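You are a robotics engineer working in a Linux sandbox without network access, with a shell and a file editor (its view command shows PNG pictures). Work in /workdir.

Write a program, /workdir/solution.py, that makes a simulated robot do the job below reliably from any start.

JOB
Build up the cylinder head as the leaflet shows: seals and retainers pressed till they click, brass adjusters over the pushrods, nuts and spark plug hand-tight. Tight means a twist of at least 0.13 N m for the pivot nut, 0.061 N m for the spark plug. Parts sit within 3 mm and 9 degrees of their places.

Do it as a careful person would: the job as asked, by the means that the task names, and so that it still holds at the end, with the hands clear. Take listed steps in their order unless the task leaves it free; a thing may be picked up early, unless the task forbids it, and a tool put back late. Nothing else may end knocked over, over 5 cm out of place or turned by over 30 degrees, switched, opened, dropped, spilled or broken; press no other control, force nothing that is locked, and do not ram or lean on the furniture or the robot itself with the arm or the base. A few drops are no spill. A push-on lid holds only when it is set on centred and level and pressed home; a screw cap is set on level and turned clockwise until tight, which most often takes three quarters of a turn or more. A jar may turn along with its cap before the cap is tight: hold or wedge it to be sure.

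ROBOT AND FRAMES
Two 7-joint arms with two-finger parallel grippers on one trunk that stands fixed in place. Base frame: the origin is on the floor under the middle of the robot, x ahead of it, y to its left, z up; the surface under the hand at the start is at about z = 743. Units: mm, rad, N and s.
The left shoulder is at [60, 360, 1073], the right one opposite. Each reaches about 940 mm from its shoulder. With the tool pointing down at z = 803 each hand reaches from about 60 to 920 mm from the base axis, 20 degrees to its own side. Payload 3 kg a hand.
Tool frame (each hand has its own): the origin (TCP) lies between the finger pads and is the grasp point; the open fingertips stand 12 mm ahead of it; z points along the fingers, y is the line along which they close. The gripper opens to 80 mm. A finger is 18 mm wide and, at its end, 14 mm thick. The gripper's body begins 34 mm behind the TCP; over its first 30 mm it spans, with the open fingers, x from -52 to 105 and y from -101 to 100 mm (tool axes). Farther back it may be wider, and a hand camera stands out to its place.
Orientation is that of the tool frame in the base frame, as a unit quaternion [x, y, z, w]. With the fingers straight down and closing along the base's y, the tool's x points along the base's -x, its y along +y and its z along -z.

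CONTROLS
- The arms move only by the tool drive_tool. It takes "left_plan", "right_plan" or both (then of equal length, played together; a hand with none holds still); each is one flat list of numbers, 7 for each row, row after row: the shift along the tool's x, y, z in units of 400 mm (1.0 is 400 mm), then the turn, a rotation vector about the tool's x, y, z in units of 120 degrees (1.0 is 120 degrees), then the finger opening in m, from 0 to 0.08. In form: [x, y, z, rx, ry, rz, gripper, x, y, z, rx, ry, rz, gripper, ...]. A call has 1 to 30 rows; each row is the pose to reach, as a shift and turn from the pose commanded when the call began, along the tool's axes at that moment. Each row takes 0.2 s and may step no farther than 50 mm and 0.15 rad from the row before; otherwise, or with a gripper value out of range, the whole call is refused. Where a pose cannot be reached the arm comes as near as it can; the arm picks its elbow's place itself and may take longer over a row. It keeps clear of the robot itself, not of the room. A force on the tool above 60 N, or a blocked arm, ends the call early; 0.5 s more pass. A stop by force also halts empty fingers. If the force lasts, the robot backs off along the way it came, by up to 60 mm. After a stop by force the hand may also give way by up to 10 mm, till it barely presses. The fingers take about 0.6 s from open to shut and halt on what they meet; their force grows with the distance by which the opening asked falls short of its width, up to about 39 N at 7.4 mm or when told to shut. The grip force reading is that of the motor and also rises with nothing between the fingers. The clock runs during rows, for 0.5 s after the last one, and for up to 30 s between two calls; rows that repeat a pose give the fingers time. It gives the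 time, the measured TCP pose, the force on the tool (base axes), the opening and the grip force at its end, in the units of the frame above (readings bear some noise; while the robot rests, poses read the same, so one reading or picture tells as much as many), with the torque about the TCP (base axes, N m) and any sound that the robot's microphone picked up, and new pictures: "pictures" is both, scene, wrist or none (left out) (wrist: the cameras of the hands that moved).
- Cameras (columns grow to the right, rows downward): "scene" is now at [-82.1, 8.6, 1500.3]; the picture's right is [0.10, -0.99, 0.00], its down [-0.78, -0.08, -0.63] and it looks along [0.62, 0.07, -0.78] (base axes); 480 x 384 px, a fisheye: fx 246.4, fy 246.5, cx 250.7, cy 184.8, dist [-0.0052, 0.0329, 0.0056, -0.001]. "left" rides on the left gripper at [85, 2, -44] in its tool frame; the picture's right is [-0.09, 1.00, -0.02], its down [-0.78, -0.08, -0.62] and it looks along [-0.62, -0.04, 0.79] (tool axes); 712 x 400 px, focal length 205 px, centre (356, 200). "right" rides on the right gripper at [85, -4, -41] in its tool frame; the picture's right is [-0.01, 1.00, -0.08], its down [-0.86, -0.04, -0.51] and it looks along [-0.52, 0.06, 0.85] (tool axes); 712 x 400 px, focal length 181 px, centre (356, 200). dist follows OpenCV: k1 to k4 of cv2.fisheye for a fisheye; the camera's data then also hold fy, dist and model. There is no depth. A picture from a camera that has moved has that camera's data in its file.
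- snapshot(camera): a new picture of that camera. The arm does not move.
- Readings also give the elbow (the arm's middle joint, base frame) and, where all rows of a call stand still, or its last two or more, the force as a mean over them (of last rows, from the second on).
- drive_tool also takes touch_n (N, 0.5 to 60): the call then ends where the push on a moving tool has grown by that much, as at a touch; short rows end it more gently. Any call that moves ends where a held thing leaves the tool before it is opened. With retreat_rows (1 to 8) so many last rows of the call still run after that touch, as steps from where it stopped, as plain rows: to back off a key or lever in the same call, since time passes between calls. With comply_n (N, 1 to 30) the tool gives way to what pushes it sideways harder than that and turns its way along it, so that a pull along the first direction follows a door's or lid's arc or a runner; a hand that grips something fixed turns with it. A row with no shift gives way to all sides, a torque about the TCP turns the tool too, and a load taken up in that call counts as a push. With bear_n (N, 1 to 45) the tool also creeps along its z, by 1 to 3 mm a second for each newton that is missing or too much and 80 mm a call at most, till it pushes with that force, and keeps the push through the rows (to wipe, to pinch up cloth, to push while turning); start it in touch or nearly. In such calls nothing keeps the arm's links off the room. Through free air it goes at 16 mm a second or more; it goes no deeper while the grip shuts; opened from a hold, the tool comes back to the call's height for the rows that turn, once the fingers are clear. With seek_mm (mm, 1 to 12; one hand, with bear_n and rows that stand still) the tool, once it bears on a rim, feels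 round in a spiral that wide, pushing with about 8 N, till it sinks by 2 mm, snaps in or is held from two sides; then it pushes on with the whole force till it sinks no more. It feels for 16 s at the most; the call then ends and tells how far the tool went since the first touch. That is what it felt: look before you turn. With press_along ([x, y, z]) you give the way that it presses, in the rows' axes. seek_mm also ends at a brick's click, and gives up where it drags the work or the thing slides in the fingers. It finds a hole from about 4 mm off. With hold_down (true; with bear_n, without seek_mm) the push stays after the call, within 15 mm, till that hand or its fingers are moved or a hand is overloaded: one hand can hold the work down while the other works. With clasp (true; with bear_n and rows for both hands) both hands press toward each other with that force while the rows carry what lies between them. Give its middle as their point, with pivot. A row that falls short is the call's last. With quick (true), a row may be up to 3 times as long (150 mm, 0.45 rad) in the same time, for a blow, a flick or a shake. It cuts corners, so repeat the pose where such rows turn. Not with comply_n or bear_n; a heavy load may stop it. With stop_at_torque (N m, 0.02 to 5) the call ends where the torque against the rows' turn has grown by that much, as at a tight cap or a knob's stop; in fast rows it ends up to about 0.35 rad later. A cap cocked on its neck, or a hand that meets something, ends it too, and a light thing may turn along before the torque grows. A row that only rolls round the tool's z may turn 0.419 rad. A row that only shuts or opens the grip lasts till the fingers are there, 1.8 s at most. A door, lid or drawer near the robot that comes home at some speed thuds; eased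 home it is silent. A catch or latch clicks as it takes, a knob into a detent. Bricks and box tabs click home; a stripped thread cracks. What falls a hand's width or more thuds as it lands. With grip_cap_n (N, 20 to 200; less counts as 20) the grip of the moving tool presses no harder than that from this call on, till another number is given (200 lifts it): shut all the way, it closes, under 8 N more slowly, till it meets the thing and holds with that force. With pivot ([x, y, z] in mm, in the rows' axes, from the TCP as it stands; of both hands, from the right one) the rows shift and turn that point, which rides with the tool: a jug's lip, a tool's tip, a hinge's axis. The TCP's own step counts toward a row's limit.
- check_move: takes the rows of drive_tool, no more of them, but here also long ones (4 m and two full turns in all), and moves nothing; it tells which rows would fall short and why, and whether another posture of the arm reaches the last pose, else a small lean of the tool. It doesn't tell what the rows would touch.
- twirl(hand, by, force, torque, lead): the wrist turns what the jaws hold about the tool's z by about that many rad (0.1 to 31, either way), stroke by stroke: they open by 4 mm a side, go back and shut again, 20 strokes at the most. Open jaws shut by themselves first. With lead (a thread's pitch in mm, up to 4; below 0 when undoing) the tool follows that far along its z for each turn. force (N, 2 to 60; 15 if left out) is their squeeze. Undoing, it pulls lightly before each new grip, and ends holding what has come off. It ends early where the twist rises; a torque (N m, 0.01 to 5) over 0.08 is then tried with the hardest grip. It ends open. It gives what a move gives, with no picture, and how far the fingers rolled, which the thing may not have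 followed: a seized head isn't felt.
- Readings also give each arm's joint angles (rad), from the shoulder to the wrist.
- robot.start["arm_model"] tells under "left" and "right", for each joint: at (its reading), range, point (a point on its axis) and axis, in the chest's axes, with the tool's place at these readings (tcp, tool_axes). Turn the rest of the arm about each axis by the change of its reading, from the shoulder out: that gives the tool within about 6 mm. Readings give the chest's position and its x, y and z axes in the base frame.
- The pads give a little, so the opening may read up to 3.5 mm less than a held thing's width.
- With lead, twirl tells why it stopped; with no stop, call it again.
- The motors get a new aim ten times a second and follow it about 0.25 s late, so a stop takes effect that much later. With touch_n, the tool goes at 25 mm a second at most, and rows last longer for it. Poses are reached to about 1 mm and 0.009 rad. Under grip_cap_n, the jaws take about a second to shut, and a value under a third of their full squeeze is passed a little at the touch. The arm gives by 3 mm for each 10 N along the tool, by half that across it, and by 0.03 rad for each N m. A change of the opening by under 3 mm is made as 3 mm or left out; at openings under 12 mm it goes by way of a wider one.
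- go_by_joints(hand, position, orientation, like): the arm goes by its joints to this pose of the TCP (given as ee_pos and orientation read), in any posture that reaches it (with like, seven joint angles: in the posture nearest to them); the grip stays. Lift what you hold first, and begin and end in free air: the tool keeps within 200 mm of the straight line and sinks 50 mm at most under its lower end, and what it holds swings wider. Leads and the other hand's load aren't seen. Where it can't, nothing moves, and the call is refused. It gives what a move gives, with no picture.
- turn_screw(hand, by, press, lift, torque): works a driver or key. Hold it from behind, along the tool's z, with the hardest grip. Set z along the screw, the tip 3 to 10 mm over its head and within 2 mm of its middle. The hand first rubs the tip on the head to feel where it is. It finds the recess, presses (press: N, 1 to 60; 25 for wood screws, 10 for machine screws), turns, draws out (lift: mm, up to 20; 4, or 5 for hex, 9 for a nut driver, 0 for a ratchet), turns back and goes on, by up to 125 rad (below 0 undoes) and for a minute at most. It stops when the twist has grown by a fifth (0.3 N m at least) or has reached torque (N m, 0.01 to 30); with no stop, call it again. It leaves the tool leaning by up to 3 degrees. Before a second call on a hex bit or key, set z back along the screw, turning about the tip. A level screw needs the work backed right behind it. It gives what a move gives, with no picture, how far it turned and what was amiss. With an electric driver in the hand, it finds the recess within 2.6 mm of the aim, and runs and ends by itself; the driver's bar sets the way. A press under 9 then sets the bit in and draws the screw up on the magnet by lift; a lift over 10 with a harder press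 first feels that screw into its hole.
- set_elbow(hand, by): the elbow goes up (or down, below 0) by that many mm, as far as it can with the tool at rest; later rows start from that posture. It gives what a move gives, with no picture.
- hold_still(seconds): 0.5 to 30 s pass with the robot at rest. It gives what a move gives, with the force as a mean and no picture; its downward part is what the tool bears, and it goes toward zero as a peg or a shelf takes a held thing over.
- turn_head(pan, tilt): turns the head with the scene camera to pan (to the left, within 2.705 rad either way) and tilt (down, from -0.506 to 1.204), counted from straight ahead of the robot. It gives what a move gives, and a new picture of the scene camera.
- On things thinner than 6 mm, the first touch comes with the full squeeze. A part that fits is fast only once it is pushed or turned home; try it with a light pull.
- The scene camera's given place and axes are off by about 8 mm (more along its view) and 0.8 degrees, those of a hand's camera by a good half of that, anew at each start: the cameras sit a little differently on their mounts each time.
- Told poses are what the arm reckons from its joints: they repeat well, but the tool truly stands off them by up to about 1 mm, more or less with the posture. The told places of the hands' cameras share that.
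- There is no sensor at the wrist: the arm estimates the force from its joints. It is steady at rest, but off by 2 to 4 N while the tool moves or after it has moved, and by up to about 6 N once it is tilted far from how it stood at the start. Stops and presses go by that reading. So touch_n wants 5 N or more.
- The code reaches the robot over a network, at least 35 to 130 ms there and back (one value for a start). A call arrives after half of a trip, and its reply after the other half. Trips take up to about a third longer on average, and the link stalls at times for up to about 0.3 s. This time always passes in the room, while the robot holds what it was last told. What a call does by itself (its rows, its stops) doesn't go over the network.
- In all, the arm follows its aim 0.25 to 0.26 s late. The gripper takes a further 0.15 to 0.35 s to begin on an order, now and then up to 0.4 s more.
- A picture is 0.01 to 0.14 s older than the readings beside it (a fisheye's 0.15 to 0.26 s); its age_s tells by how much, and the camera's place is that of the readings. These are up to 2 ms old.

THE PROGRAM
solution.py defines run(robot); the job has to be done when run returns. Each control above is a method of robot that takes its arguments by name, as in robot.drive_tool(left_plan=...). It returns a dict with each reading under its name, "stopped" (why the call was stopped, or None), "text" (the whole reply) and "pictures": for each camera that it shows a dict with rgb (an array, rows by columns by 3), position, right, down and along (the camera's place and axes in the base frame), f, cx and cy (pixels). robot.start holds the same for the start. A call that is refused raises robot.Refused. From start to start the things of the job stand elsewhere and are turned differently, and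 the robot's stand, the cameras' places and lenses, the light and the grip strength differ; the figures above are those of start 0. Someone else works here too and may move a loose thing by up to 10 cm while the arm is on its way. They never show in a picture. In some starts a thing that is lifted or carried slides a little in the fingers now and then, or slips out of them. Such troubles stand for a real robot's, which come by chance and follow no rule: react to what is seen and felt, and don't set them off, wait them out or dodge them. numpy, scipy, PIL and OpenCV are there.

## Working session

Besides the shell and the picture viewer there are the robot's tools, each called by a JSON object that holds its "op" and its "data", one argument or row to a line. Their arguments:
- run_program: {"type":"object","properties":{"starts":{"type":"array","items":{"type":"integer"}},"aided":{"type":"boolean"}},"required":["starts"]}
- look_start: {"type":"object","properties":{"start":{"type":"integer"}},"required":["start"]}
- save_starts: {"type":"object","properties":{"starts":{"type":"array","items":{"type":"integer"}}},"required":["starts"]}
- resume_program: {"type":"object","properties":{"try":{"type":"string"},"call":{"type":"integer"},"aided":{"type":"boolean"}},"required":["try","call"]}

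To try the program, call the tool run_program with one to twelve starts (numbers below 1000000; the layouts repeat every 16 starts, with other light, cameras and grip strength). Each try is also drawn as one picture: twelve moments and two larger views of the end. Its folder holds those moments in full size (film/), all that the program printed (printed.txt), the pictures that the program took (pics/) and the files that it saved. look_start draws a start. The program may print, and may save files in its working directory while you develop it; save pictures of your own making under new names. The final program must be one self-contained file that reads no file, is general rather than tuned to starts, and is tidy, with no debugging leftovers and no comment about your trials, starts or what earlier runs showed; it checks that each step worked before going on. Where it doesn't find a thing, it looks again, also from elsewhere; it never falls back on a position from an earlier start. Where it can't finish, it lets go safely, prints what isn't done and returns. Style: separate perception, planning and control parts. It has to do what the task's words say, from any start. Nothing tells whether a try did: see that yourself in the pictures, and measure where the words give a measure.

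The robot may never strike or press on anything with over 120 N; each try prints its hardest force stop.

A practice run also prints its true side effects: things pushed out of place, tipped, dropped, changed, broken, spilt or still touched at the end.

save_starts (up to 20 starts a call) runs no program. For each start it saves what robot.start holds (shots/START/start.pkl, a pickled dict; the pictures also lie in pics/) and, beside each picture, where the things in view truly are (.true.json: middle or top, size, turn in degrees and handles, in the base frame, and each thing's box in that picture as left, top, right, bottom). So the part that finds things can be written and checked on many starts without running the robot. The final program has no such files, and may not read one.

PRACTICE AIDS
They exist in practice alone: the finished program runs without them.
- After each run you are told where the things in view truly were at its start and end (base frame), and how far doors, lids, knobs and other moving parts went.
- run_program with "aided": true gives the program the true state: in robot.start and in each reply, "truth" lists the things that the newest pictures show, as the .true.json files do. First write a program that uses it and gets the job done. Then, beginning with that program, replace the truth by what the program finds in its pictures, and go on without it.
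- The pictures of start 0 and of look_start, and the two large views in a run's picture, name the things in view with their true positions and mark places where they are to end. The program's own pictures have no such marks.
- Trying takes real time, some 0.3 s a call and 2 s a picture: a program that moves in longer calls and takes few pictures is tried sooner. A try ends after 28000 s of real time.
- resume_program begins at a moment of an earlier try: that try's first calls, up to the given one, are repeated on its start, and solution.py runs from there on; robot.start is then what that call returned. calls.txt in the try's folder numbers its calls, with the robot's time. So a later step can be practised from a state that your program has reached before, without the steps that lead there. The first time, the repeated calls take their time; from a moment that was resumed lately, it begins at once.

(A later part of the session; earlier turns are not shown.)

```bash
cd /workdir && ls -la src dev && wc -l src/* && cat dev/mk.sh && grep -n "0\.4" src/e_parts.py src/e_sight.py | head -30
```

```text
dev:
total 296
drwxr-xr-x  2 agent agent 4096 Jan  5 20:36 .
drwxr-xr-x 10 agent agent 4096 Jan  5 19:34 ..
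-rw-r--r--  1 agent agent 2358 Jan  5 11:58 ba.py
-rw-r--r--  1 agent agent 2394 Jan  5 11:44 base.py
-rw-r--r--  1 agent agent 1169 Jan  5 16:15 calls.py
-rw-r--r--  1 agent agent 3149 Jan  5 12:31 dims.py
-rw-r--r--  1 agent agent 1088 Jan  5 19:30 drop.py
-rw-r--r--  1 agent agent  677 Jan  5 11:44 e1.py
-rw-r--r--  1 agent agent 1928 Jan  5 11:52 e2.py
-rw-r--r--  1 agent agent 1070 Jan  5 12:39 e3.py
-rw-r--r--  1 agent agent 1210 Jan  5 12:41 e4.py
-rw-r--r--  1 agent agent  450 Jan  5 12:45 e5.py
-rw-r--r--  1 agent agent 2211 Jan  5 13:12 e6.py
-rw-r--r--  1 agent agent 1707 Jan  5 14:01 e7.py
-rw-r--r--  1 agent agent  711 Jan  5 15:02 e8.py
-rw-r--r--  1 agent agent  718 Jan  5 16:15 e9.py
-rw-r--r--  1 agent agent  309 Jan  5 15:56 ed.py
-rw-r--r--  1 agent agent  784 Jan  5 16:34 j1.py
-rw-r--r--  1 agent agent  538 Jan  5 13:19 last.py
-rw-r--r--  1 agent agent 6856 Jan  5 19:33 lib.py
-rw-r--r--  1 agent agent  467 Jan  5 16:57 m1.py
-rwxr-xr-x  1 agent agent  161 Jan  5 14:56 mk.sh
-rwxr-xr-x  1 agent agent  274 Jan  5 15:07 par.sh
-rw-r--r--  1 agent agent  848 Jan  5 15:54 r1.py
-rw-r--r--  1 agent agent  390 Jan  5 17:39 r10.py
-rw-r--r--  1 agent agent  892 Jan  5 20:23 r11.py
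-rw-r--r--  1 agent agent 1143 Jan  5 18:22 r12.py
-rw-r--r--  1 agent agent  535 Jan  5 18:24 r13.py
-rw-r--r--  1 agent agent  981 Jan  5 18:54 r14.py
-rw-r--r--  1 agent agent  935 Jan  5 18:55 r15.py
-rw-r--r--  1 agent agent  681 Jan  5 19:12 r16.py
-rw-r--r--  1 agent agent  901 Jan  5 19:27 r17.py
-rw-r--r--  1 agent agent  245 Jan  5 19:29 r18.py
-rw-r--r--  1 agent agent  134 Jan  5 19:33 r19.py
-rw-r--r--  1 agent agent  556 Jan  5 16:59 r2.py
-rw-r--r--  1 agent agent  667 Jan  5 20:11 r20.py
-rw-r--r--  1 agent agent  524 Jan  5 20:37 r21.py
-rw-r--r--  1 agent agent  676 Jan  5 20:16 r22.py
-rw-r--r--  1 agent agent 1075 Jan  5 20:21 r23.py
-rw-r--r--  1 agent agent 1223 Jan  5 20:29 r24.py
-rw-r--r--  1 agent agent 1393 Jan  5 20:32 r25.py
-rw-r--r--  1 agent agent 1166 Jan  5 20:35 r26.py
-rw-r--r--  1 agent agent  174 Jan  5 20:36 r27.py
-rw-r--r--  1 agent agent  809 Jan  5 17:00 r3.py
-rw-r--r--  1 agent agent  556 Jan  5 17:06 r4.py
-rw-r--r--  1 agent agent 1119 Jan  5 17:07 r5.py
-rw-r--r--  1 agent agent 1203 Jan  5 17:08 r6.py
-rw-r--r--  1 agent agent  298 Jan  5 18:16 r6h.py
-rw-r--r--  1 agent agent  728 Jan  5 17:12 r7.py
-rw-r--r--  1 agent agent  938 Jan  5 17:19 r8.py
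-rw-r--r--  1 agent agent  964 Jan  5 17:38 r9.py
-rw-r--r--  1 agent agent  928 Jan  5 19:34 rec.py
-rw-r--r--  1 agent agent  678 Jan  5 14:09 t1.py
-rw-r--r--  1 agent agent  847 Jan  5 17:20 t10.py
-rw-r--r--  1 agent agent  866 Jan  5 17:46 t11.py
-rw-r--r--  1 agent agent 1301 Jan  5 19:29 t12.py
-rw-r--r--  1 agent agent  437 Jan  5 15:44 t2.py
-rw-r--r--  1 agent agent  874 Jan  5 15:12 t3.py
-rw-r--r--  1 agent agent  648 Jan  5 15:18 t4.py
-rw-r--r--  1 agent agent  769 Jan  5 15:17 t5.py
-rw-r--r--  1 agent agent 1492 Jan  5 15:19 t6.py
-rw-r--r--  1 agent agent  980 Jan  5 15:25 t7.py
-rw-r--r--  1 agent agent  443 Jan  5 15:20 t7b.py
-rw-r--r--  1 agent agent 1106 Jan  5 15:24 t8.py
-rw-r--r--  1 agent agent 1981 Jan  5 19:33 t9.py
-rw-r--r--  1 agent agent  981 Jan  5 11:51 util.py
-rw-r--r--  1 agent agent 1524 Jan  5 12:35 v1.py
-rw-r--r--  1 agent agent 2928 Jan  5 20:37 x.py
-rw-r--r--  1 agent agent  176 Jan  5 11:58 x1.npy
-rw-r--r--  1 agent agent  176 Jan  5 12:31 x1b.npy
-rw-r--r--  1 agent agent 5008 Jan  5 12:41 xrig.py

src:
total 144
drwxr-xr-x  2 agent agent  4096 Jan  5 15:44 .
drwxr-xr-x 10 agent agent  4096 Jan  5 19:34 ..
-rw-r--r--  1 agent agent  8812 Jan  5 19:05 a_geometry.py
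-rw-r--r--  1 agent agent  4636 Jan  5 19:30 b_models.py
-rw-r--r--  1 agent agent 10855 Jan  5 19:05 c_fit.py
-rw-r--r--  1 agent agent  7111 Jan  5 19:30 d_scene.py
-rw-r--r--  1 agent agent 14390 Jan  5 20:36 e_parts.py
-rw-r--r--  1 agent agent  6200 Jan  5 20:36 e_sight.py
-rw-r--r--  1 agent agent  4334 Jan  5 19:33 f_reach.py
-rw-r--r--  1 agent agent  5481 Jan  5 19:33 g_plan.py
-rw-r--r--  1 agent agent 16670 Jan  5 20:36 g_ways.py
-rw-r--r--  1 agent agent  9292 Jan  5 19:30 h_arm.py
-rw-r--r--  1 agent agent  5817 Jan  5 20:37 i_crew.py
-rw-r--r--  1 agent agent 14960 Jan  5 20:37 j_job.py
   242 src/a_geometry.py
   106 src/b_models.py
   221 src/c_fit.py
   142 src/d_scene.py
   310 src/e_parts.py
   119 src/e_sight.py
   112 src/f_reach.py
   110 src/g_plan.py
   297 src/g_ways.py
   216 src/h_arm.py
   133 src/i_crew.py
   319 src/j_job.py
  2327 total
#!/bin/bash
cd /workdir; cat src/*.py > solution.py; for f in "$@"; do cat dev/$f.py >> solution.py; done; python3 -m py_compile solution.py; rm -rf __pycache__
src/e_parts.py:10:    "metal": ((-0.12, 0.06, 0.06), (0.4, 0.05, 0.05)),
src/e_parts.py:12:    "brass": ((-0.25, 0.28, -0.48), (0.45, 0.1, 0.22)),
src/e_parts.py:13:    "green": ((-0.9, -0.38, -0.2), (0.4, 0.18, 0.11)),
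src/e_parts.py:15:    "blue": ((-0.75, -0.17, 0.43), (0.45, 0.11, 0.16)),
src/e_parts.py:190:    return refit(views, body, (1.5, 1.5, 0.4, play / 2 + 1e-4), (2, 1.5), others)
src/e_parts.py:215:        results += [(in_view * np.clip([support / 0.3 - 1, colour / 0.45], 0, 1).prod(), part)
src/e_parts.py:272:        rods += [Part("pushrod", body)] * int(support > 0.4)
src/e_sight.py:83:        support, body = refit([view], guess, (0.4, 0.4, 1, 0.1), (3, 1.5), others)
src/e_sight.py:105:    return fit_held(view, held, (0.8, 0.4, 0.05, 1e-4), (2, 1.5))[1]
```

```bash
cd /workdir && cat src/j_job.py
```

```text
# ======================================================================================
# Control: the job
# ======================================================================================

MOST_STEPS, MOST_REPEATS = 30, 5


class Fitter:
    """Fits the parts one by one, and checks each step before the next."""

    def __init__(self, robot):
        self.crew = Crew(robot)
        self.todo = list(PLACES)
        self.clicks, self.efforts, self.tight = 0, 0, False  # clicks before, and progress since, the last setting in
        self.last_seen = None  # of a part that has gone missing
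        self.taken_from = None  # the stance at which the held part was gripped, and the level it stood on

    @property
    def bench(self):
        return self.crew.bench

    @property
    def arm(self):
        return self.crew.arm

    def loose(self, kind):
        return [part for part in self.bench.loose if part.kind == kind]

    def missing(self):
        known = Counter(part.kind for part in self.bench.loose + self.bench.fitted)
        return list((Counter(kind for kind, _ in PLACES) - known).elements())

    def is_fast(self, kind):
        fitting = FITTINGS[kind]
        return self.tight if fitting.thread else self.crew.clicks > self.clicks or not fitting.straddle

    def build(self):
        self.crew.survey([kind for kind, _ in PLACES])
        if self.missing():
            self.crew.search(self.missing())
        while self.todo:
            self.persist(*self.todo[0])
            self.todo.pop(0)

    def persist(self, kind, spot):
        """Go on with a part, with a recovery after each setback, till it is done."""
        setbacks = Counter()
        for _ in range(MOST_STEPS):
            try:
                self.recover()
                if self.advance(kind, spot):
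                    return
            except Setback as setback:
                print(f"{kind}: {setback}")
                setbacks[str(setback)] += 1
                if setbacks[str(setback)] > MOST_REPEATS:
                    break
        raise Impasse(f"the {kind} could not be fitted")

    def recover(self):
        """Come to an empty hand and to knowing where the parts are."""
        self.empty_hand()
        if self.last_seen is not None:
            near, self.last_seen = self.last_seen, None
            self.crew.search(self.missing(), near)

    def empty_hand(self):
        """Put a part that is still held back where it was, or else on a free spot."""
        arm = self.arm
        if arm.lost_its_load:
            self.last_seen, arm.held = arm.pose.p, None
        if arm.held:
            home, level = self.taken_from
            self.crew.travel(home.moved(Z * 42))
            if arm.insert(home.p[2], 12):
                return self.let_go(level)
            for stance in self.crew.planner().set_downs(arm.hand, arm.held, arm.opening, home.tilt):
                return self.put_down(stance)
            raise Setback("there is no room to put it down")

    def advance(self, kind, spot):
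        """Take the next step with a part; gives True once it is seen in its place and is fast."""
        if len(self.bench.fitted) + len(self.todo) == len(PLACES):
            self.fit(kind, spot)
            return False
        self.inspect(spot)
        if self.is_fast(kind):
            return True
        if self.efforts == 2:
            part = self.bench.fitted.pop()
            self.bench.loose.append(turned_over(part) if kind in SQUAT else part)
            raise Setback("it does not come fast; it may be upside down or cocked")
        (self.tighten if FITTINGS[kind].thread else self.press_home)(kind, spot)
        self.efforts += 1
        return False

    def fit(self, kind, spot):
        """Set a part of the kind in at the spot, or else find one or make one easier to take."""
        if kind == "pushrod" and any(map(self.rake, self.hemmed_in())):
            return
        parts = list(filter(self.bench.is_on_head, self.loose(kind))) or self.loose(kind)
        planners = {part: self.crew.planner(part) for part in parts}
        for part, planner in planners.items():
            if way := self.crew.first_followable(planner.direct_ways(part, spot)):
                self.pick(part, way[0])
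                self.set_in(spot, way[1].yaw)
                return
        if not parts:
            self.crew.search(self.missing())
            if not self.loose(kind):
                raise Setback("it is nowhere to be seen")
        elif not (any(self.relay(p, planners[p].relay_ways(p, spot)) for p in parts) or any(map(self.free, parts))):
            self.bench.loose = [p for p in self.bench.loose if p not in parts or self.bench.is_on_head(p)]
            raise Setback("it lies where the hands cannot get at it")

    def hemmed_in(self):
        """The loose parts that no grasp reaches; they have to be raked out while a pushrod is still at hand."""
        return [part for part in self.bench.loose if not any(self.crew.planner(part).grasps(part))]

    def relay(self, part, ways):
        """Pick a part up and set it down again in one of these ways; gives whether that was possible."""
        if way := self.crew.first_followable(ways):
            self.pick(part, way[0])
            self.put_down(way[1])
        return bool(way)

    def free(self, part):
        """Get at a part: by raking it out, by clearing a neighbour away, or by a very close grip."""
        gaps = {p: p.body.distance(part.shell).min() for p in self.bench.loose if not (p is part or p.is_standing_rod)}
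        close, farther = ([(p, (ROOMY, TIGHT)) for p in gaps if a <= gaps[p] < b] for a, b in ((-np.inf, 35), (35, 110)))
        moves = [*close, (part, [SNUG]), (part, [0]), *farther]
        return self.rake(part) or any(self.relay(p, self.crew.planner(p).relays(p, margins=m)) for p, m in moves)

    def forget(self, part):
        self.bench.loose.remove(part)
        self.last_seen = part.middle

    def look_at(self, part, view):
        seen = sighted(view, part, self.bench)
        if seen is None:
            self.forget(part)
            raise Setback(f"the {part.kind} is not where it was")
        return seen

    def pick(self, part, grasp):
        arm = self.crew.use(grasp.hand)
        views = [self.crew.look(grasp.stance.moved(Z * LOOK_RISE), grasp.opening)]
        seen = self.look_at(part, views[0])
        stance = following(grasp.stance, part, seen)
        change, part.body = turn_vector(seen.body.pose.R @ part.body.pose.R.T), seen.body
        if norm(change) > 1:
            part.disturbed = False
            raise Setback(f"the {part.kind} lies another way")
        if arm.feel(stance.moved(Z * (LOOK_RISE - 10)), stance, stride=5, picture=True) > 3.5:
            self.abandon(part, grasp, "the fingers met something")
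        _, part.body = refit(views + [arm.view()], part.body, (1, 1, 0.8), (2, 1.5), self.bench.obstacles(but=part))
        arm.shut()
        if abs(arm.opening - grasp.width) > 3.5:
            self.bench.phantoms += [part] if part.is_standing_rod and arm.opening < 1 else []
            self.abandon(part, grasp, "the grip missed")
        self.bench.loose.remove(part)
        arm.held, self.taken_from = squeezed(arm.view(), part), (arm.stance, part.shell[:, 2].min())

    def abandon(self, part, grasp, reason):
        """Back out of a grasp that has failed; the part will be looked for afresh."""
        self.crew.failures.append(grasp.stance)
        if not self.bench.is_on_head(part):
            self.forget(part)
        self.arm.release(grasp.opening)
        self.crew.rise()
        raise Setback(reason)

    def put_down(self, stance):
        self.crew.travel(stance.moved(Z * 20))
        self.arm.feel(stance.moved(-Z * 8), stride=3)
        self.let_go(self.bench.level)

    def let_go(self, level):
        arm = self.arm
        self.bench.loose.append(come_to_rest(arm.held.carried(arm.pose), level))
        arm.release(arm.opening + 11)
        self.crew.rise()

    def line_up(self, spot, yaw):
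        """Bring the held part just over its stem or bore; gives the stance that will seat it."""
        arm, head, fitting = self.arm, self.bench.head, FITTINGS[self.arm.held.kind]
        over = Z * ((fitting.mouth - fitting.seated) * head.scale + HOVER)
        for _ in range(2):
            seat = seat_stance(arm.hand, arm.held, head, spot, yaw)
            self.crew.travel(seat.moved(over + 14 * Z))
            arm.feel(seat.moved(over), picture=True)
            view, before = arm.view(), arm.held
            arm.held = after_carrying(view, before)
            if arm.held is before:
                break
            print(f"the {before.kind} has slid in the fingers")
            yaws = [stance.yaw for stance in self.crew.planner().seatings(arm.hand, arm.held, spot)]
            if not yaws:
                raise Setback("it sits awry in the fingers")
            yaw = min(yaws, key=lambda other: abs(other - seat.yaw))
        seat = seat_stance(arm.hand, arm.held, head_in_view(view, self.bench, arm.held.carried(view.tool)), spot, yaw)
        arm.feel(seat.moved(over - 2 * Z), stride=1)
        return seat

    def set_in(self, spot, yaw):
        arm, kind = self.arm, self.arm.held.kind
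        fitting, head = FITTINGS[kind], self.bench.head
        seat, went_in = self.line_up(spot, yaw), False
        self.clicks, self.efforts, self.tight = self.crew.clicks, 0, False
        with suppress(Setback):
            went_in = arm.insert(seat.p[2], min((fitting.mouth - fitting.seated) / 2 + 0.3, 5.0))
        if not (went_in or self.crew.clicks > self.clicks or arm.lost_its_load):
            raise Setback("it did not go in")
        self.bench.fitted.append(seated_part(head, kind, spot, fitting.seated))
        arm.release(fitting.width * head.scale + RELEASE)

    def inspect(self, spot):
        """Make sure by eye that the part that was set in last sits as it should by now."""
        bench, part, seen = self.bench, self.bench.fitted[-1], None
        fitting, fast = FITTINGS[part.kind], self.is_fast(part.kind)
        home = seated_part(bench.head, part.kind, spot, fitting.final)
        due = home if fast else seated_part(bench.head, part.kind, spot, fitting.seated)
        self.crew.rise()
        for hand, stance in self.crew.planner().inspection_stances(home.middle, self.arm.stance.yaw):
            self.crew.use(hand)
            seen = seen_on_head(self.crew.look(stance, 50), bench, home) or seen
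            if seen and sits_well(seen, due, 2.5 if fast else 5.5):
                part.body = due.body
                return
        if seen and fitting.thread:
            self.tight = False
            return
        bench.fitted.pop()
        if seen:
            bench.loose.append(seen)
            raise Setback("it sits askew or too high")
        self.last_seen = home.middle
        raise Setback("it is not on the head")

    def press_home(self, kind, spot):
        """Press on the part's top with both fingertips, till it clicks."""
        part, fitting, scale = self.bench.fitted[-1], FITTINGS[kind], self.bench.head.scale
        top, wide = [*spot, fitting.seated + 2 * middle_of(kind)[2]], fitting.straddle * scale + 9
        yaws = dict.fromkeys(HANDS, self.arm.stance.yaw)
        hand, stance = self.crew.planner(part).working_stance(self.bench.head.place(top), wide, yaws)
        arm = self.crew.use(hand)
        head = head_in_view(self.crew.look(stance.moved(Z * 30), wide), self.bench)
        if arm.feel(replace(stance, p=head.place(top) + Z * (FINGER_TIP + 3))) > 4:
            raise Setback("the fingers met something")
        arm.release(fitting.straddle * scale + 1.2)
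        arm.press(51, 8)

    def tighten(self, kind, spot):
        """Screw a nut or the plug down from above, till it is tight."""
        head, fitting, thread = self.bench.head, FITTINGS[kind], FITTINGS[kind].thread
        opening, tips = fitting.width * head.scale + 12, head.place([*spot, thread.tips])
        yaws = {hand: easy_yaw(hand, tips) for hand in HANDS}
        hand, stance = self.crew.planner(self.bench.fitted[-1]).working_stance(tips, opening, yaws)
        arm = self.crew.use(hand)
        head = head_in_view(self.crew.look(stance.moved(Z * 30), opening), self.bench)
        left, lead = fitting.seated - fitting.final, thread.pitch * head.scale
        for _ in range(6):
            tips = head.place([*spot, thread.tips + np.clip(left, 0, 2 * thread.pitch)])
            if arm.feel(replace(stance, p=tips + Z * FINGER_TIP)) > 4:
                raise Setback("the fingers met something")
            turned, self.tight = arm.twirl(4 * np.pi, 1.6 * thread.tight, lead)
            left -= thread.pitch * turned / (2 * np.pi)
            if self.tight:
                arm.twirl(1.5, 2.2 * thread.tight, lead)
                return

    def rake(self, part):
        """Nudge a part out into the open with a pushrod, and put that back; gives whether that was possible."""
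        if part.is_standing_rod or self.bench.is_on_head(part):
            return False
        planner = self.crew.planner(part)
        options = ((grasp, stroke[0], rod) for rod in self.bench.loose if rod.is_standing_rod
                   for grasp in self.crew.planner(rod).rod_grasps(rod)
                   if (stroke := planner.rake_stroke(part, grasp.hand, grasp.held)))
        option = self.crew.first_followable(options)
        if option is None:
            return False
        grasp, lookout, rod = option
        self.pick(rod, grasp)
        arm = self.arm
        for _ in range(20):
            part.body = self.look_at(part, self.crew.look(lookout.moved(Z * 30))).body
            stroke = not any(planner.grasps(part, [0], [ROOMY])) and planner.rake_stroke(part, arm.hand, arm.held)
            if not stroke:
                break
            start, lookout = stroke
            self.crew.travel(start.moved(Z * 30))
            if arm.feel(start, stride=5) < 4:
                height = arm.pose.p[2] + 2 * bool(arm.reply["stopped"] or arm.force[2] > TOUCH)
                left = arm.feel(start.at_height(height), lookout.at_height(height), stride=5)
                part.body = part.carried(Pose(max(STROKE - left, 0) * unit(lookout.p - start.p))).body
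        self.empty_hand()
        return True

    def withdraw(self):
        """Put down what is still held, and take the hands away from the work."""
        if self.bench:
            with suppress(Setback, Impasse):
                self.empty_hand()
        with suppress(Setback):
            self.crew.travel(rest_stance(self.arm.hand))


def run(robot):
    fitter = Fitter(robot)
    try:
        fitter.build()
    except Exception as trouble:
        print(f"Stopped: {trouble!r}")
    fitter.withdraw()
    if fitter.todo:
        print("Not done:", ", ".join(kind for kind, _ in fitter.todo))
    else:
        print("The cylinder head is built up.")
```

```bash
cd /workdir && cat src/a_geometry.py src/b_models.py src/c_fit.py
```

```text
import itertools
from collections import Counter
from contextlib import suppress
from dataclasses import dataclass, field, replace
from functools import cache, cached_property

import cv2
import numpy as np
from scipy import ndimage
from scipy.spatial.transform import Rotation

# ======================================================================================
# Geometry
# ======================================================================================

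X, Y, Z = np.eye(3)
DOWN = np.diag([-1.0, 1.0, -1.0])
HANDS = ("left", "right")
rad = np.radians
norm = np.linalg.norm


def turn(vector):
    return cv2.Rodrigues(np.asarray(vector, float))[0]


def turn_vector(matrix):
    return Rotation.from_matrix(matrix).as_rotvec()


def unit(v):
    return v / (norm(v, axis=-1, keepdims=True) + 1e-12)


def wrap(angle, period=2 * np.pi):
    return (angle + period / 2) % period - period / 2


def heading(v):
    return np.arctan2(v[1], v[0])


def shares(length, step):
    return np.linspace(0, 1, int(np.ceil(length / step)) + 1)


def circle(count):
    angles = np.arange(count) * 2 * np.pi / count
    return np.c_[np.cos(angles), np.sin(angles)]


class Pose:
    """A rigid placement: position p and axes R (as columns)."""

    def __init__(self, p=(0, 0, 0), R=None):
        self.p = np.array(p, float)
        self.R = np.eye(3) if R is None else R

    def __matmul__(self, other):
        return Pose(self.p + self.R @ other.p, self.R @ other.R)

    def inverse(self):
        return Pose(-self.R.T @ self.p, self.R.T)

    def apply(self, points):
        return np.asarray(points) @ self.R.T + self.p

    def local(self, points):
        return (np.asarray(points) - self.p) @ self.R

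    def shifted(self, by):
        return Pose(self.p + by, self.R)

    def turned(self, vector):
        return Pose(self.p, turn(vector) @ self.R)

    def at_height(self, z):
        return Pose([self.p[0], self.p[1], z], self.R)

    def toward(self, other, share):
        spin = turn_vector(other.R @ self.R.T)
        return Pose(self.p + share * (other.p - self.p), turn(share * spin) @ self.R)


class Solid:
    """An upright convex piece of a model between the heights z0 and z1.

    edges names what shows in pictures: t(op rim), b(ottom rim), s(ides).
    """

    SKIN = 0.25

    def __init__(self, z0, z1, edges, paint):
        self.z0, self.z1, self.edges, self.paint = z0, z1, edges, paint

    def entry(self, origin, rays, skin=0.0):
        """Ray parameter at which each ray enters the solid shrunk by skin; inf if never."""
        dz = np.where(abs(rays[:, 2]) < 1e-9, 1e-9, rays[:, 2])
        a, b = (self.z0 + skin - origin[2]) / dz, (self.z1 - skin - origin[2]) / dz
        near, far = self.span(origin[:2], rays[:, :2], skin)
        near = np.maximum(near, np.minimum(a, b))
        far = np.minimum(far, np.maximum(a, b))
        return np.where((near < far) & (far > 0), near, np.inf)

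    def distance(self, points):
        side = self.side_distance(points[:, :2])
        cap = np.maximum(self.z0 - points[:, 2], points[:, 2] - self.z1)
        outside = np.hypot(np.maximum(side, 0), np.maximum(cap, 0))
        return outside + np.minimum(np.maximum(side, cap), 0)

    def shell(self, step):
        """Points on the solid's surface, about step apart."""
        ring = [a + np.outer(shares(norm(b - a), step)[1:], b - a)
                for a, b in zip(self.corners, np.roll(self.corners, -1, 0))]
        ring = np.concatenate(ring)
        across = (a + (b - a) * shares(b - a, step) for a, b in zip(ring.min(0), ring.max(0)))
        cap = np.array(list(itertools.product(*across)))
        cap = cap[self.side_distance(cap) < -step / 3]
        levels = [(ring, self.z0 + k * (self.z1 - self.z0)) for k in shares(self.z1 - self.z0, step)]
        levels += [(cap, self.z0), (cap, self.z1)]
        return np.concatenate([np.c_[xy, np.full(len(xy), z)] for xy, z in levels])

    @cached_property
    def hull(self):
        return self.shell(40)

    def uprights(self, corners, step):
        count = min(30, max(1, int((self.z1 - self.z0) / step)))
        z = self.z0 + (self.z1 - self.z0) * (np.arange(count) + 0.5) / count
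        points = np.array([[x, y, h] for x, y in corners for h in z])
        return points, np.tile(Z, (len(points), 1))


class Round(Solid):
    """A cylinder; rings are radii of further circles on its top, such as a bore."""

    def __init__(self, r, z0, z1, at=(0, 0), rings=(), edges="tbs", paint="metal"):
        super().__init__(z0, z1, edges, paint)
        self.r, self.at, self.rings = r, np.array(at, float), rings
        self.corners = self.at + r * circle(12)

    def span(self, origin, rays, skin):
        o = origin - self.at
        a = (rays * rays).sum(1) + 1e-12
        b = rays @ o
        root = np.sqrt(np.maximum(b * b - a * (o @ o - (self.r - skin) ** 2), 0))
        return (-b - root) / a, (-b + root) / a

    def side_distance(self, xy):
        return norm(xy - self.at, axis=1) - self.r

    def lines(self, eye, step):
        circles = [(r, self.z1) for r in self.rings]
        circles += [(self.r, z) for e, z in (("t", self.z1), ("b", self.z0)) if e in self.edges]
        for r, z in circles:
            cos, sin = circle(4 * max(3, int(1.6 * r / step))).T
            yield np.c_[self.at + r * np.c_[cos, sin], 0 * cos + z], np.c_[-sin, cos, 0 * cos]
        away = eye[:2] - self.at
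        if "s" in self.edges and norm(away) > 2 * self.r:
            a = heading(away) + np.array([-1, 1]) * np.arccos(self.r / norm(away))
            yield self.uprights(self.at + self.r * np.c_[np.cos(a), np.sin(a)], step)


class Prism(Solid):
    """A prism over a convex outline that runs counter-clockwise."""

    def __init__(self, corners, z0, z1, edges="tbs", paint="metal"):
        super().__init__(z0, z1, edges, paint)
        self.corners = np.array(corners, float)
        self.sides = np.roll(self.corners, -1, 0) - self.corners
        self.normals = unit(self.sides[:, ::-1] * [1, -1])
        self.offsets = (self.normals * self.corners).sum(1)

    def span(self, origin, rays, skin):
        rate = rays @ self.normals.T
        rate = np.where(abs(rate) < 1e-9, 1e-9, rate)
        t = (self.offsets - skin - self.normals @ origin) / rate
        return np.where(rate < 0, t, -np.inf).max(1), np.where(rate > 0, t, np.inf).min(1)

    def side_distance(self, xy):
        return (xy @ self.normals.T - self.offsets).max(1)

    def lines(self, eye, step):
        for e, z in (("t", self.z1), ("b", self.z0)):
            for corner, side in zip(self.corners, self.sides) if e in self.edges else ():
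                count = min(24, max(1, int(norm(side) / step)))
                xy = corner + np.outer((np.arange(count) + 0.75) / (count + 0.5), side)
                yield np.c_[xy, np.full(count, z)], np.tile([*unit(side), 0], (count, 1))
        facing = self.normals @ eye[:2] > self.offsets
        if "s" in self.edges and facing.any():
            yield self.uprights(self.corners[facing != np.roll(facing, 1)], step)


def box(x0, x1, y0, y1, z0, z1, **look):
    (x0, x1), (y0, y1) = sorted((x0, x1)), sorted((y0, y1))
    return Prism([(x0, y0), (x1, y0), (x1, y1), (x0, y1)], z0, z1, **look)


def hexagon(flats, z0, z1, at=(0, 0), **look):
    """A hexagonal prism with corners on the x axis and flats facing along y."""
    return Prism(circle(6) * flats / np.sqrt(3) + at, z0, z1, **look)


@dataclass
class Body:
    """Solids, scaled and placed."""

    solids: list
    pose: Pose
    scale: float = 1.0

    def place(self, points):
        return self.pose.apply(np.asarray(points) * self.scale)

    def local(self, points):
        return self.pose.local(points) / self.scale

    def entries(self, eye, points, skin=0.0):
        """Per solid, the share of the way from eye to each point at which it is met."""
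        origin = self.local(eye)
        rays = self.local(points) - origin
        return np.array([s.entry(origin, rays, skin) for s in self.solids])

    def hides(self, eye, points, skin=Solid.SKIN):
        return (self.entries(eye, points, skin) < 1).any(0)

    def distance(self, points):
        local = self.local(points)
        return np.min([s.distance(local) for s in self.solids], 0) * self.scale

    @cached_property
    def hull(self):
        return self.place(np.concatenate([s.hull for s in self.solids]))

    def outline(self, eye, step):
        """Model points and tangents on the edges that the body shows to an eye."""
        lines = [np.zeros((2, 0, 3))] + [line for s in self.solids for line in s.lines(self.local(eye), step)]
        points, tangents = (np.concatenate(part) for part in zip(*lines))
        shown = ~self.hides(eye, self.place(points))
        return points[shown], tangents[shown]


# ======================================================================================
# Models: nominal shapes in mm. The kit's size at hand is measured as one scale factor.
# ======================================================================================

# Head frame: origin on the deck between the studs, x toward the pushrods, z up.
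DECK_HEIGHT = 82.6
BOARD_TOP = -64.2
SIDES = (22.0, -22.0)
VALVE_X, PUSHROD_X, PLUG_Y = -26.0, 26.0, -76.0
VALVE_TOP, STUD_TOP, GUIDE_TOP, BOSS_TOP = 39.3, 58.5, 5.5, -0.7

FINGER_TIP = 12.0
PAINTS = ("table", "wood", "metal", "black", "brass", "green", "blue", "white")


def head_solids():
    solids = [
        box(-74.8, 74.8, -130.4, 98.2, -DECK_HEIGHT + 0.5, BOARD_TOP, paint="wood"),
        box(-47, 47, -51, 51, BOARD_TOP, 0, edges=""),
        box(-62.2, 62.2, -50.6, 67.9, BOARD_TOP + 8, -13.4, edges="t"),
        box(-22.5, 22.5, -94, -50, BOARD_TOP, -20.9, edges=""),
        Round(14.8, -20.9, BOSS_TOP, (0, PLUG_Y), rings=(7.4,), edges="ts"),
    ]
    for y in SIDES:
        valve, stud, guide = (VALVE_X, y), (0, y), (PUSHROD_X, y)
        solids += [
            Round(6.25, 0, 2.8, valve, paint="brass"),
            Round(4.15, 2.8, 26, valve, edges="s"),
            Round(2.7, 26, VALVE_TOP - 0.3, valve, edges="ts"),
            hexagon(10.7, 0, 2.8, stud, edges="b", paint="black"),
            Round(4.73, 2.8, 40, stud, edges="ts", paint="black"),
            Round(2.88, 40, STUD_TOP - 0.5, stud, edges="ts", paint="black"),
            Round(7.45, 0, GUIDE_TOP, guide),
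            hexagon(12, 0, 5.3, (1.5 * y, 0), paint="black"),
        ]
    screws = itertools.product((-63.1, 63.1), (-119.2, 87))
    return solids + [Round(3.85, BOARD_TOP, BOARD_TOP + 0.8, at, edges="t") for at in screws]


HEAD = head_solids()

# Rack frame: origin on the table under the block's middle, y along the block.
RACK = [
    box(-18, 18, -75, 75, 2, 32, edges="ts", paint="wood"),
    box(-18, 18, -88, 88, 0, 2, edges="t", paint="wood"),
    Round(7.6, 31.5, 32, (0, -52), edges="t", paint="black"),
]

# Leaflet frame: origin in the middle of its front foot, x to the rear, y up, z along the foot.
LEAFLET = [Prism([(0, 0), (182, 0), (146, 250), (144, 250)], -198, 198)]
LEAFLET_FACE = [Prism([(0, 0), (1, 0), (145, 250), (144, 250)], -198, 198)]
LEAFLET_FOOT = [Prism([(0, 0), (1, 0), (0.5, 0.5)], -150, 150, edges="s")]

# Table frame: origin in the middle of the top's front edge, x toward the wall with its window sill.
TABLE = [box(0, 650, -500, 500, -1, 0, edges="t")]
WALL = [box(546, 640, -760, 760, 0, 200), box(630, 780, -760, 760, 0, 900)]

# Part frames: origin in the middle of the underside as fitted, z up; a rocker's adjuster at +x.
SHAPES = {
    "seal": [Round(6.2, 0, 10.7, rings=(4.4,), paint="green")],
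    "spring": [Round(10.25, 0, 26.3, rings=(7.3,), paint="blue")],
    "retainer": [Round(10.75, 0, 8.2, rings=(3.1,), paint="brass")],
    "pushrod": [Round(3, 0, 89.5, edges="ts")],
    "rocker": [
        box(-22, 33, -8, 8, 0, 11, paint="black"),
        Prism([(-33, -4.3), (-22, -8), (-22, 8), (-33, 4.3)], 3, 11, paint="black"),
        Round(4, 10.5, 11, edges="t", paint="black"),
        hexagon(9, 11, 15, (26, 0), paint="brass"),
        Round(2, 15, 18, (26, 0), edges="", paint="brass"),
    ],
    "nut": [hexagon(13.8, 0, 12.8), Round(3.35, 12.3, 12.8, edges="t", paint="black")],
    "plug": [
        Round(7, 0, 12, edges="bs", paint="black"),
        Round(10.3, 12, 20, edges="bs"),
        hexagon(20.6, 20, 30),
        Round(6.5, 30, 61, edges="ts", paint="white"),
        Round(2.9, 61, 70, edges="ts"),
    ],
}


def finger_pads(opening):
    """The dark pads and their white backs, in the tool frame."""
    h = opening / 2
    return [box(-8.75, 8.75, k * (h + a), k * (h + b), -6, 9.5)
            for k in (-1, 1) for a, b in ((0, 9.2), (9.2, 14.3))]


def fingers(opening, tip=FINGER_TIP):
    h = opening / 2
    pieces = ((9, 0, 14.3, -6.5, tip), (10, 8, 21, -15, -6), (11, 11, 27, -35, -15))
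    return [box(-w, w, k * (h + a), k * (h + b), z0, z1) for k in (-1, 1) for w, a, b, z0, z1 in pieces]


def hand_screen(opening):
    """What of the hand its own camera has in front of it."""
    return [box(-24, 24, -101, 101, -100, -34), *fingers(opening, 10)]


PALM = [box(-18, 18, -101, 101, -42, -34), box(-20.5, 20.5, -102, 102, -52, -42),
        box(-23, 23, -103, 103, -110, -52), Round(27, -80, -62), Round(32, -110, -80),
        box(-52, -20, -18, 18, -84, -44)]
CAMERA_CASE = box(-15, 15, -14, 14, -28, -2)
WRIST = [Round(46, -120, -110), box(-46, 46, -86, 86, -175, -120), Round(56, -262, -175)]


# ======================================================================================
# Perception: cameras and edge fitting
# ======================================================================================


class View:
    """A hand camera's picture. fix is the shared, estimated error of the camera's mount."""

    def __init__(self, hand, picture, mount, fix, opening):
        self.hand, self.fix, self.opening = hand, fix, opening
        self.told = told_camera(picture)
        self.tool = self.told @ mount.inverse()
        self.f = picture["f"]
        self.centre = np.array([picture["cx"], picture["cy"]]) - 0.5
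        self.rgb = np.ascontiguousarray(picture["rgb"])
        self.size = np.array(self.rgb.shape[1::-1])
        self.tone = cv2.GaussianBlur(np.sqrt(self.rgb.astype(np.float32) + 10), (0, 0), 0.6)

    def camera(self, fix=None):
        fix = self.fix if fix is None else fix
        return self.told @ Pose(fix[:3], turn(fix[3:]))

    def project(self, points, fix=None):
        q = self.camera(fix).local(points)
        return q[..., :2] / np.maximum(q[..., 2:], 1.0) * self.f + self.centre

    def rays(self, pixels):
        flat = (np.asarray(pixels, float) - self.centre) / self.f
        return np.concatenate([flat, np.ones_like(flat[..., :1])], -1) @ self.camera().R.T

    def on_level(self, pixels, z):
        eye, rays = self.camera().p, self.rays(pixels)
        return eye + rays * (z - eye[2]) / np.minimum(rays[..., 2:], -1e-3)

    def render(self, bodies, grow=0):
        """Per pixel, the index in PAINTS of the model surface that shows there; 0 for none."""
        canvas, camera = np.zeros(self.rgb.shape[:2], np.uint8), self.camera()
        pieces = [(camera.local(b.place(s.hull)), s.paint) for b in bodies for s in b.solids]
        for points, paint in sorted(pieces, key=lambda piece: -norm(piece[0].mean(0))):
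            points = points[points[:, 2] > 8]
            if len(points) > 2:
                pixels = (points[:, :2] / points[:, 2:] * self.f + self.centre) * 8
                rim = cv2.convexHull(pixels.round().astype(np.int32))
                cv2.fillConvexPoly(canvas, rim, PAINTS.index(paint), shift=3)
        return cv2.dilate(canvas, np.ones((2 * grow + 1,) * 2, np.uint8))

    @cached_property
    def free(self):
        """Mask of the pixels in which the hand itself does not show."""
        hand = self.render([Body(hand_screen(self.opening), self.tool)], 5)
        return np.pad(hand[1:-1, 1:-1] == 0, 1)

    def light(self):
        """Logarithms of red, green and blue, so that shade only adds a constant."""
        return cv2.split(np.log(cv2.GaussianBlur(self.rgb.astype(np.float32), (0, 0), 0.7) + 6))

    @cached_property
    def edges(self):
        """How clear an edge each pixel lies on, in percent, for eight directions across the edge."""
        dx, dy = (cv2.Sobel(self.tone, -1, *order, scale=1 / 8) for order in ((1, 0), (0, 1)))
        xx, xy, yy = (dx * dx).sum(2), (dx * dy).sum(2), (dy * dy).sum(2)
        maps = []
        for angle in np.arange(8) * np.pi / 8:
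            c, s = float(np.cos(angle)), float(np.sin(angle))
            power = c * c * xx + 2 * c * s * xy + s * s * yy
            clear = cv2.GaussianBlur((power / (xx + yy + 0.08)) ** 2, (0, 0), 0.7)
            maps.append(np.int8(np.rint(100 * (clear - cv2.blur(clear, (13, 13))))))
        return np.pad(np.array(maps)[:, 1:-1, 1:-1], ((0, 0), (1, 1), (1, 1)))

    def sees(self, points, others=(), border=4):
        """Which points lie in the picture, hidden neither by the hand nor by other bodies."""
        pixels, eye = self.project(points), self.camera().p
        seen = ((pixels > border) & (pixels < self.size - 1 - border)).all(1)
        for body in [Body(hand_screen(self.opening), self.tool), *others]:
            seen &= ~body.hides(eye, points, -0.7)
        return seen


def told_camera(picture):
    axes = np.stack([picture["right"], picture["down"], picture["along"]], 1)
    return Pose(picture["position"], Rotation.from_matrix(axes).as_matrix())


def sample(image, pixels):
    """Bilinear values of an image at an array of pixel positions."""
    flat = pixels.reshape(-1, 2).astype(np.float32)
    padded = np.resize(flat, (len(flat) // 512 + 1, 512, 2))
    values = cv2.remap(image, padded, None, cv2.INTER_LINEAR, borderMode=cv2.BORDER_REPLICATE)
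    values = values.reshape(-1, *image.shape[2:])[:len(flat)]
    return values.reshape(*pixels.shape[:-1], *image.shape[2:])


class Trace:
    """The edges of one body in one view, with the picture's contrast across each."""

    CLEAR_EDGE = 0.45

    def __init__(self, view, body, reach, others=()):
        self.view = view
        eye = view.camera().p
        step = max(2.0, reach / 2) * norm(eye - body.pose.p) / view.f
        points, tangents = body.outline(eye, max(step, 0.9))
        world = body.place(points)
        seen = view.sees(world, others) if others is not None else np.ones(len(world), bool)
        self.points, self.shown = points[seen], seen.sum() / max(len(seen), 1)
        self.pixels = view.project(world[seen])
        along = unit(view.project(body.place(self.points + 0.1 * tangents[seen])) - self.pixels)
        self.normals = along[:, ::-1] * [1, -1]
        self.blur = max(0.5, reach / 6)
        self.offsets = np.arange(-reach - 3 * self.blur, reach + 3.01 * self.blur, self.blur / 2)
        self.contrast = self.peaks = np.zeros((0, len(self.offsets)))
        if seen.any():
            self.measure(along)

    def measure(self, along):
        across = self.pixels[:, None] + self.offsets[:, None] * self.normals[:, None]
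        aside = 1.4 * self.blur * along[:, None]
        profile = sum(sample(self.view.tone, across + k * aside) for k in (-1, 0, 1)) / 3
        slope = 4 * norm(ndimage.gaussian_filter1d(profile, 2, 1, order=1, mode="nearest"), axis=2)
        before, after = np.roll(slope, 1, 1), np.roll(slope, -1, 1)
        crest = (slope > before) & (slope >= after)
        crest[:, :4] = crest[:, -4:] = False
        bend = np.minimum(before + after - 2 * slope, -1e-6)
        self.peaks = self.offsets + self.blur / 2 * np.clip((before - after) / (2 * bend), -1, 1)
        self.contrast = slope * crest

    def scores(self, body, moves):
        """Summed clearness of the picture's edges under the body's, for each adjustment in moves."""
        camera, arms = self.view.camera(), body.place(self.points) - body.pose.p
        effects = [np.tile(axis, (len(arms), 1)) for axis in (X, Y, Z)]
        effects = np.array(effects + [np.cross(Z, arms), arms / body.scale]) @ camera.R
        base, effects = np.float32(camera.local(arms + body.pose.p)), np.float32(effects)
        direction, scores = np.rint(heading(self.normals.T) * 8 / np.pi).astype(int) % 8, []
        for batch in np.array_split(np.float32(moves), len(moves) * len(base) // 100_000 + 1):
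            x, y, z = (base[:, i] + batch @ effects[..., i] for i in range(3))
            zoom = np.float32(self.view.f) / np.maximum(z, 1)
            column, row = (np.clip(a * zoom + np.float32(c + 0.5), 0, int(n) - 1).astype(np.int32)
                           for a, c, n in zip((x, y), self.view.centre, self.view.size))
            scores.append(self.view.edges[direction, row, column].sum(1) / 100)
        return np.concatenate(scores)

    def shift(self, body, fix=None):
        moved = self.view.project(body.place(self.points), fix) - self.pixels
        return (moved * self.normals).sum(1)

    def match(self, shift, spread):
        """Miss and weight of the likeliest picture edge for each model point."""
        near = np.exp(-0.5 * ((self.peaks - shift[:, None]) / spread) ** 2)
        best = np.arange(len(shift)), (self.contrast * near).argmax(1)
        power = self.contrast[best] ** 2
        return self.peaks[best] - shift, near[best] * power / (power + self.CLEAR_EDGE ** 2)


@dataclass
class Fit:
    values: np.ndarray
    sigma: np.ndarray
    support: list
    shown: list


def fit_edges(arrange, prior, reaches=(4, 2), start=None):
    """Find the values with which model edges fall on picture edges.

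    arrange(values) lists (view, body, camera fix or None, screening bodies); prior gives
    each value's expected size; reaches are the search widths, in pixels, of the rounds.
    """
    prior = np.asarray(prior, float)
    values = np.zeros(len(prior)) if start is None else np.array(start, float)
    for reach in reaches:
        traces = [Trace(view, body, reach, others) for view, body, _, others in arrange(values)]

        def shifts(v):
            return np.concatenate([t.shift(b, fix) for t, (_, b, fix, _) in zip(traces, arrange(v))])

        base = shifts(values)
        slopes = np.stack([shifts(values + 1e-3 * d) - base for d in np.diag(prior)], 1) * 1e3
        cuts = np.cumsum([len(t.points) for t in traces])[:-1]
        step = np.zeros(len(prior))
        for spread in np.geomspace(0.7 * reach, max(0.6, 0.2 * reach), 8):
            parts = np.split(base + slopes @ step, cuts)
            matches = [t.match(part, spread) for t, part in zip(traces, parts)]
            miss, weight = (np.concatenate(m) for m in zip(*matches))
            weighted = slopes.T * weight / spread ** 2
            stiffness = weighted @ slopes + np.eye(len(prior))
            step += np.linalg.solve(stiffness, weighted @ miss - values / prior - step)
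        values = values + step * prior
    sigma = np.sqrt(np.diag(np.linalg.inv(stiffness))) * prior
    support = [w.mean() if len(w) else 0.0 for _, w in matches]
    return Fit(values, sigma, support, [t.shown for t in traces])


def adjusted(body, values):
    """A body shifted by values[:3], turned about z by values[3] and grown by values[4]."""
    shift, (yaw, growth) = values[:3], np.append(values, (0, 0))[3:5]
    return Body(body.solids, body.pose.shifted(shift).turned(Z * yaw), body.scale + growth)


def span(limit, step):
    return np.arange(-round(limit / step), round(limit / step) + 1) * step


def lattice(xs=(0,), ys=(0,), zs=(0,), yaws=(0,), growths=(0,), axes=None):
    """All combinations of adjustments, with the shifts along the given axes."""
    moves = np.stack(np.meshgrid(xs, ys, zs, yaws, growths), -1).reshape(-1, 5).astype(float)
    moves[:, :3] = moves[:, :3] @ (np.eye(3) if axes is None else axes).T
    return moves


def search_edges(views, body, moves, others=()):
    """The adjusted body whose edges fall best on picture edges, and its score."""
    traces = [Trace(view, body, 6, others) for view in views]
    scores = sum(trace.scores(body, moves) for trace in traces)
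    count = sum(len(trace.points) for trace in traces)
    return scores.max() / (count + 10), adjusted(body, moves[scores.argmax()])


def best_scored(results):
    return max(results, key=lambda result: result[0])
```

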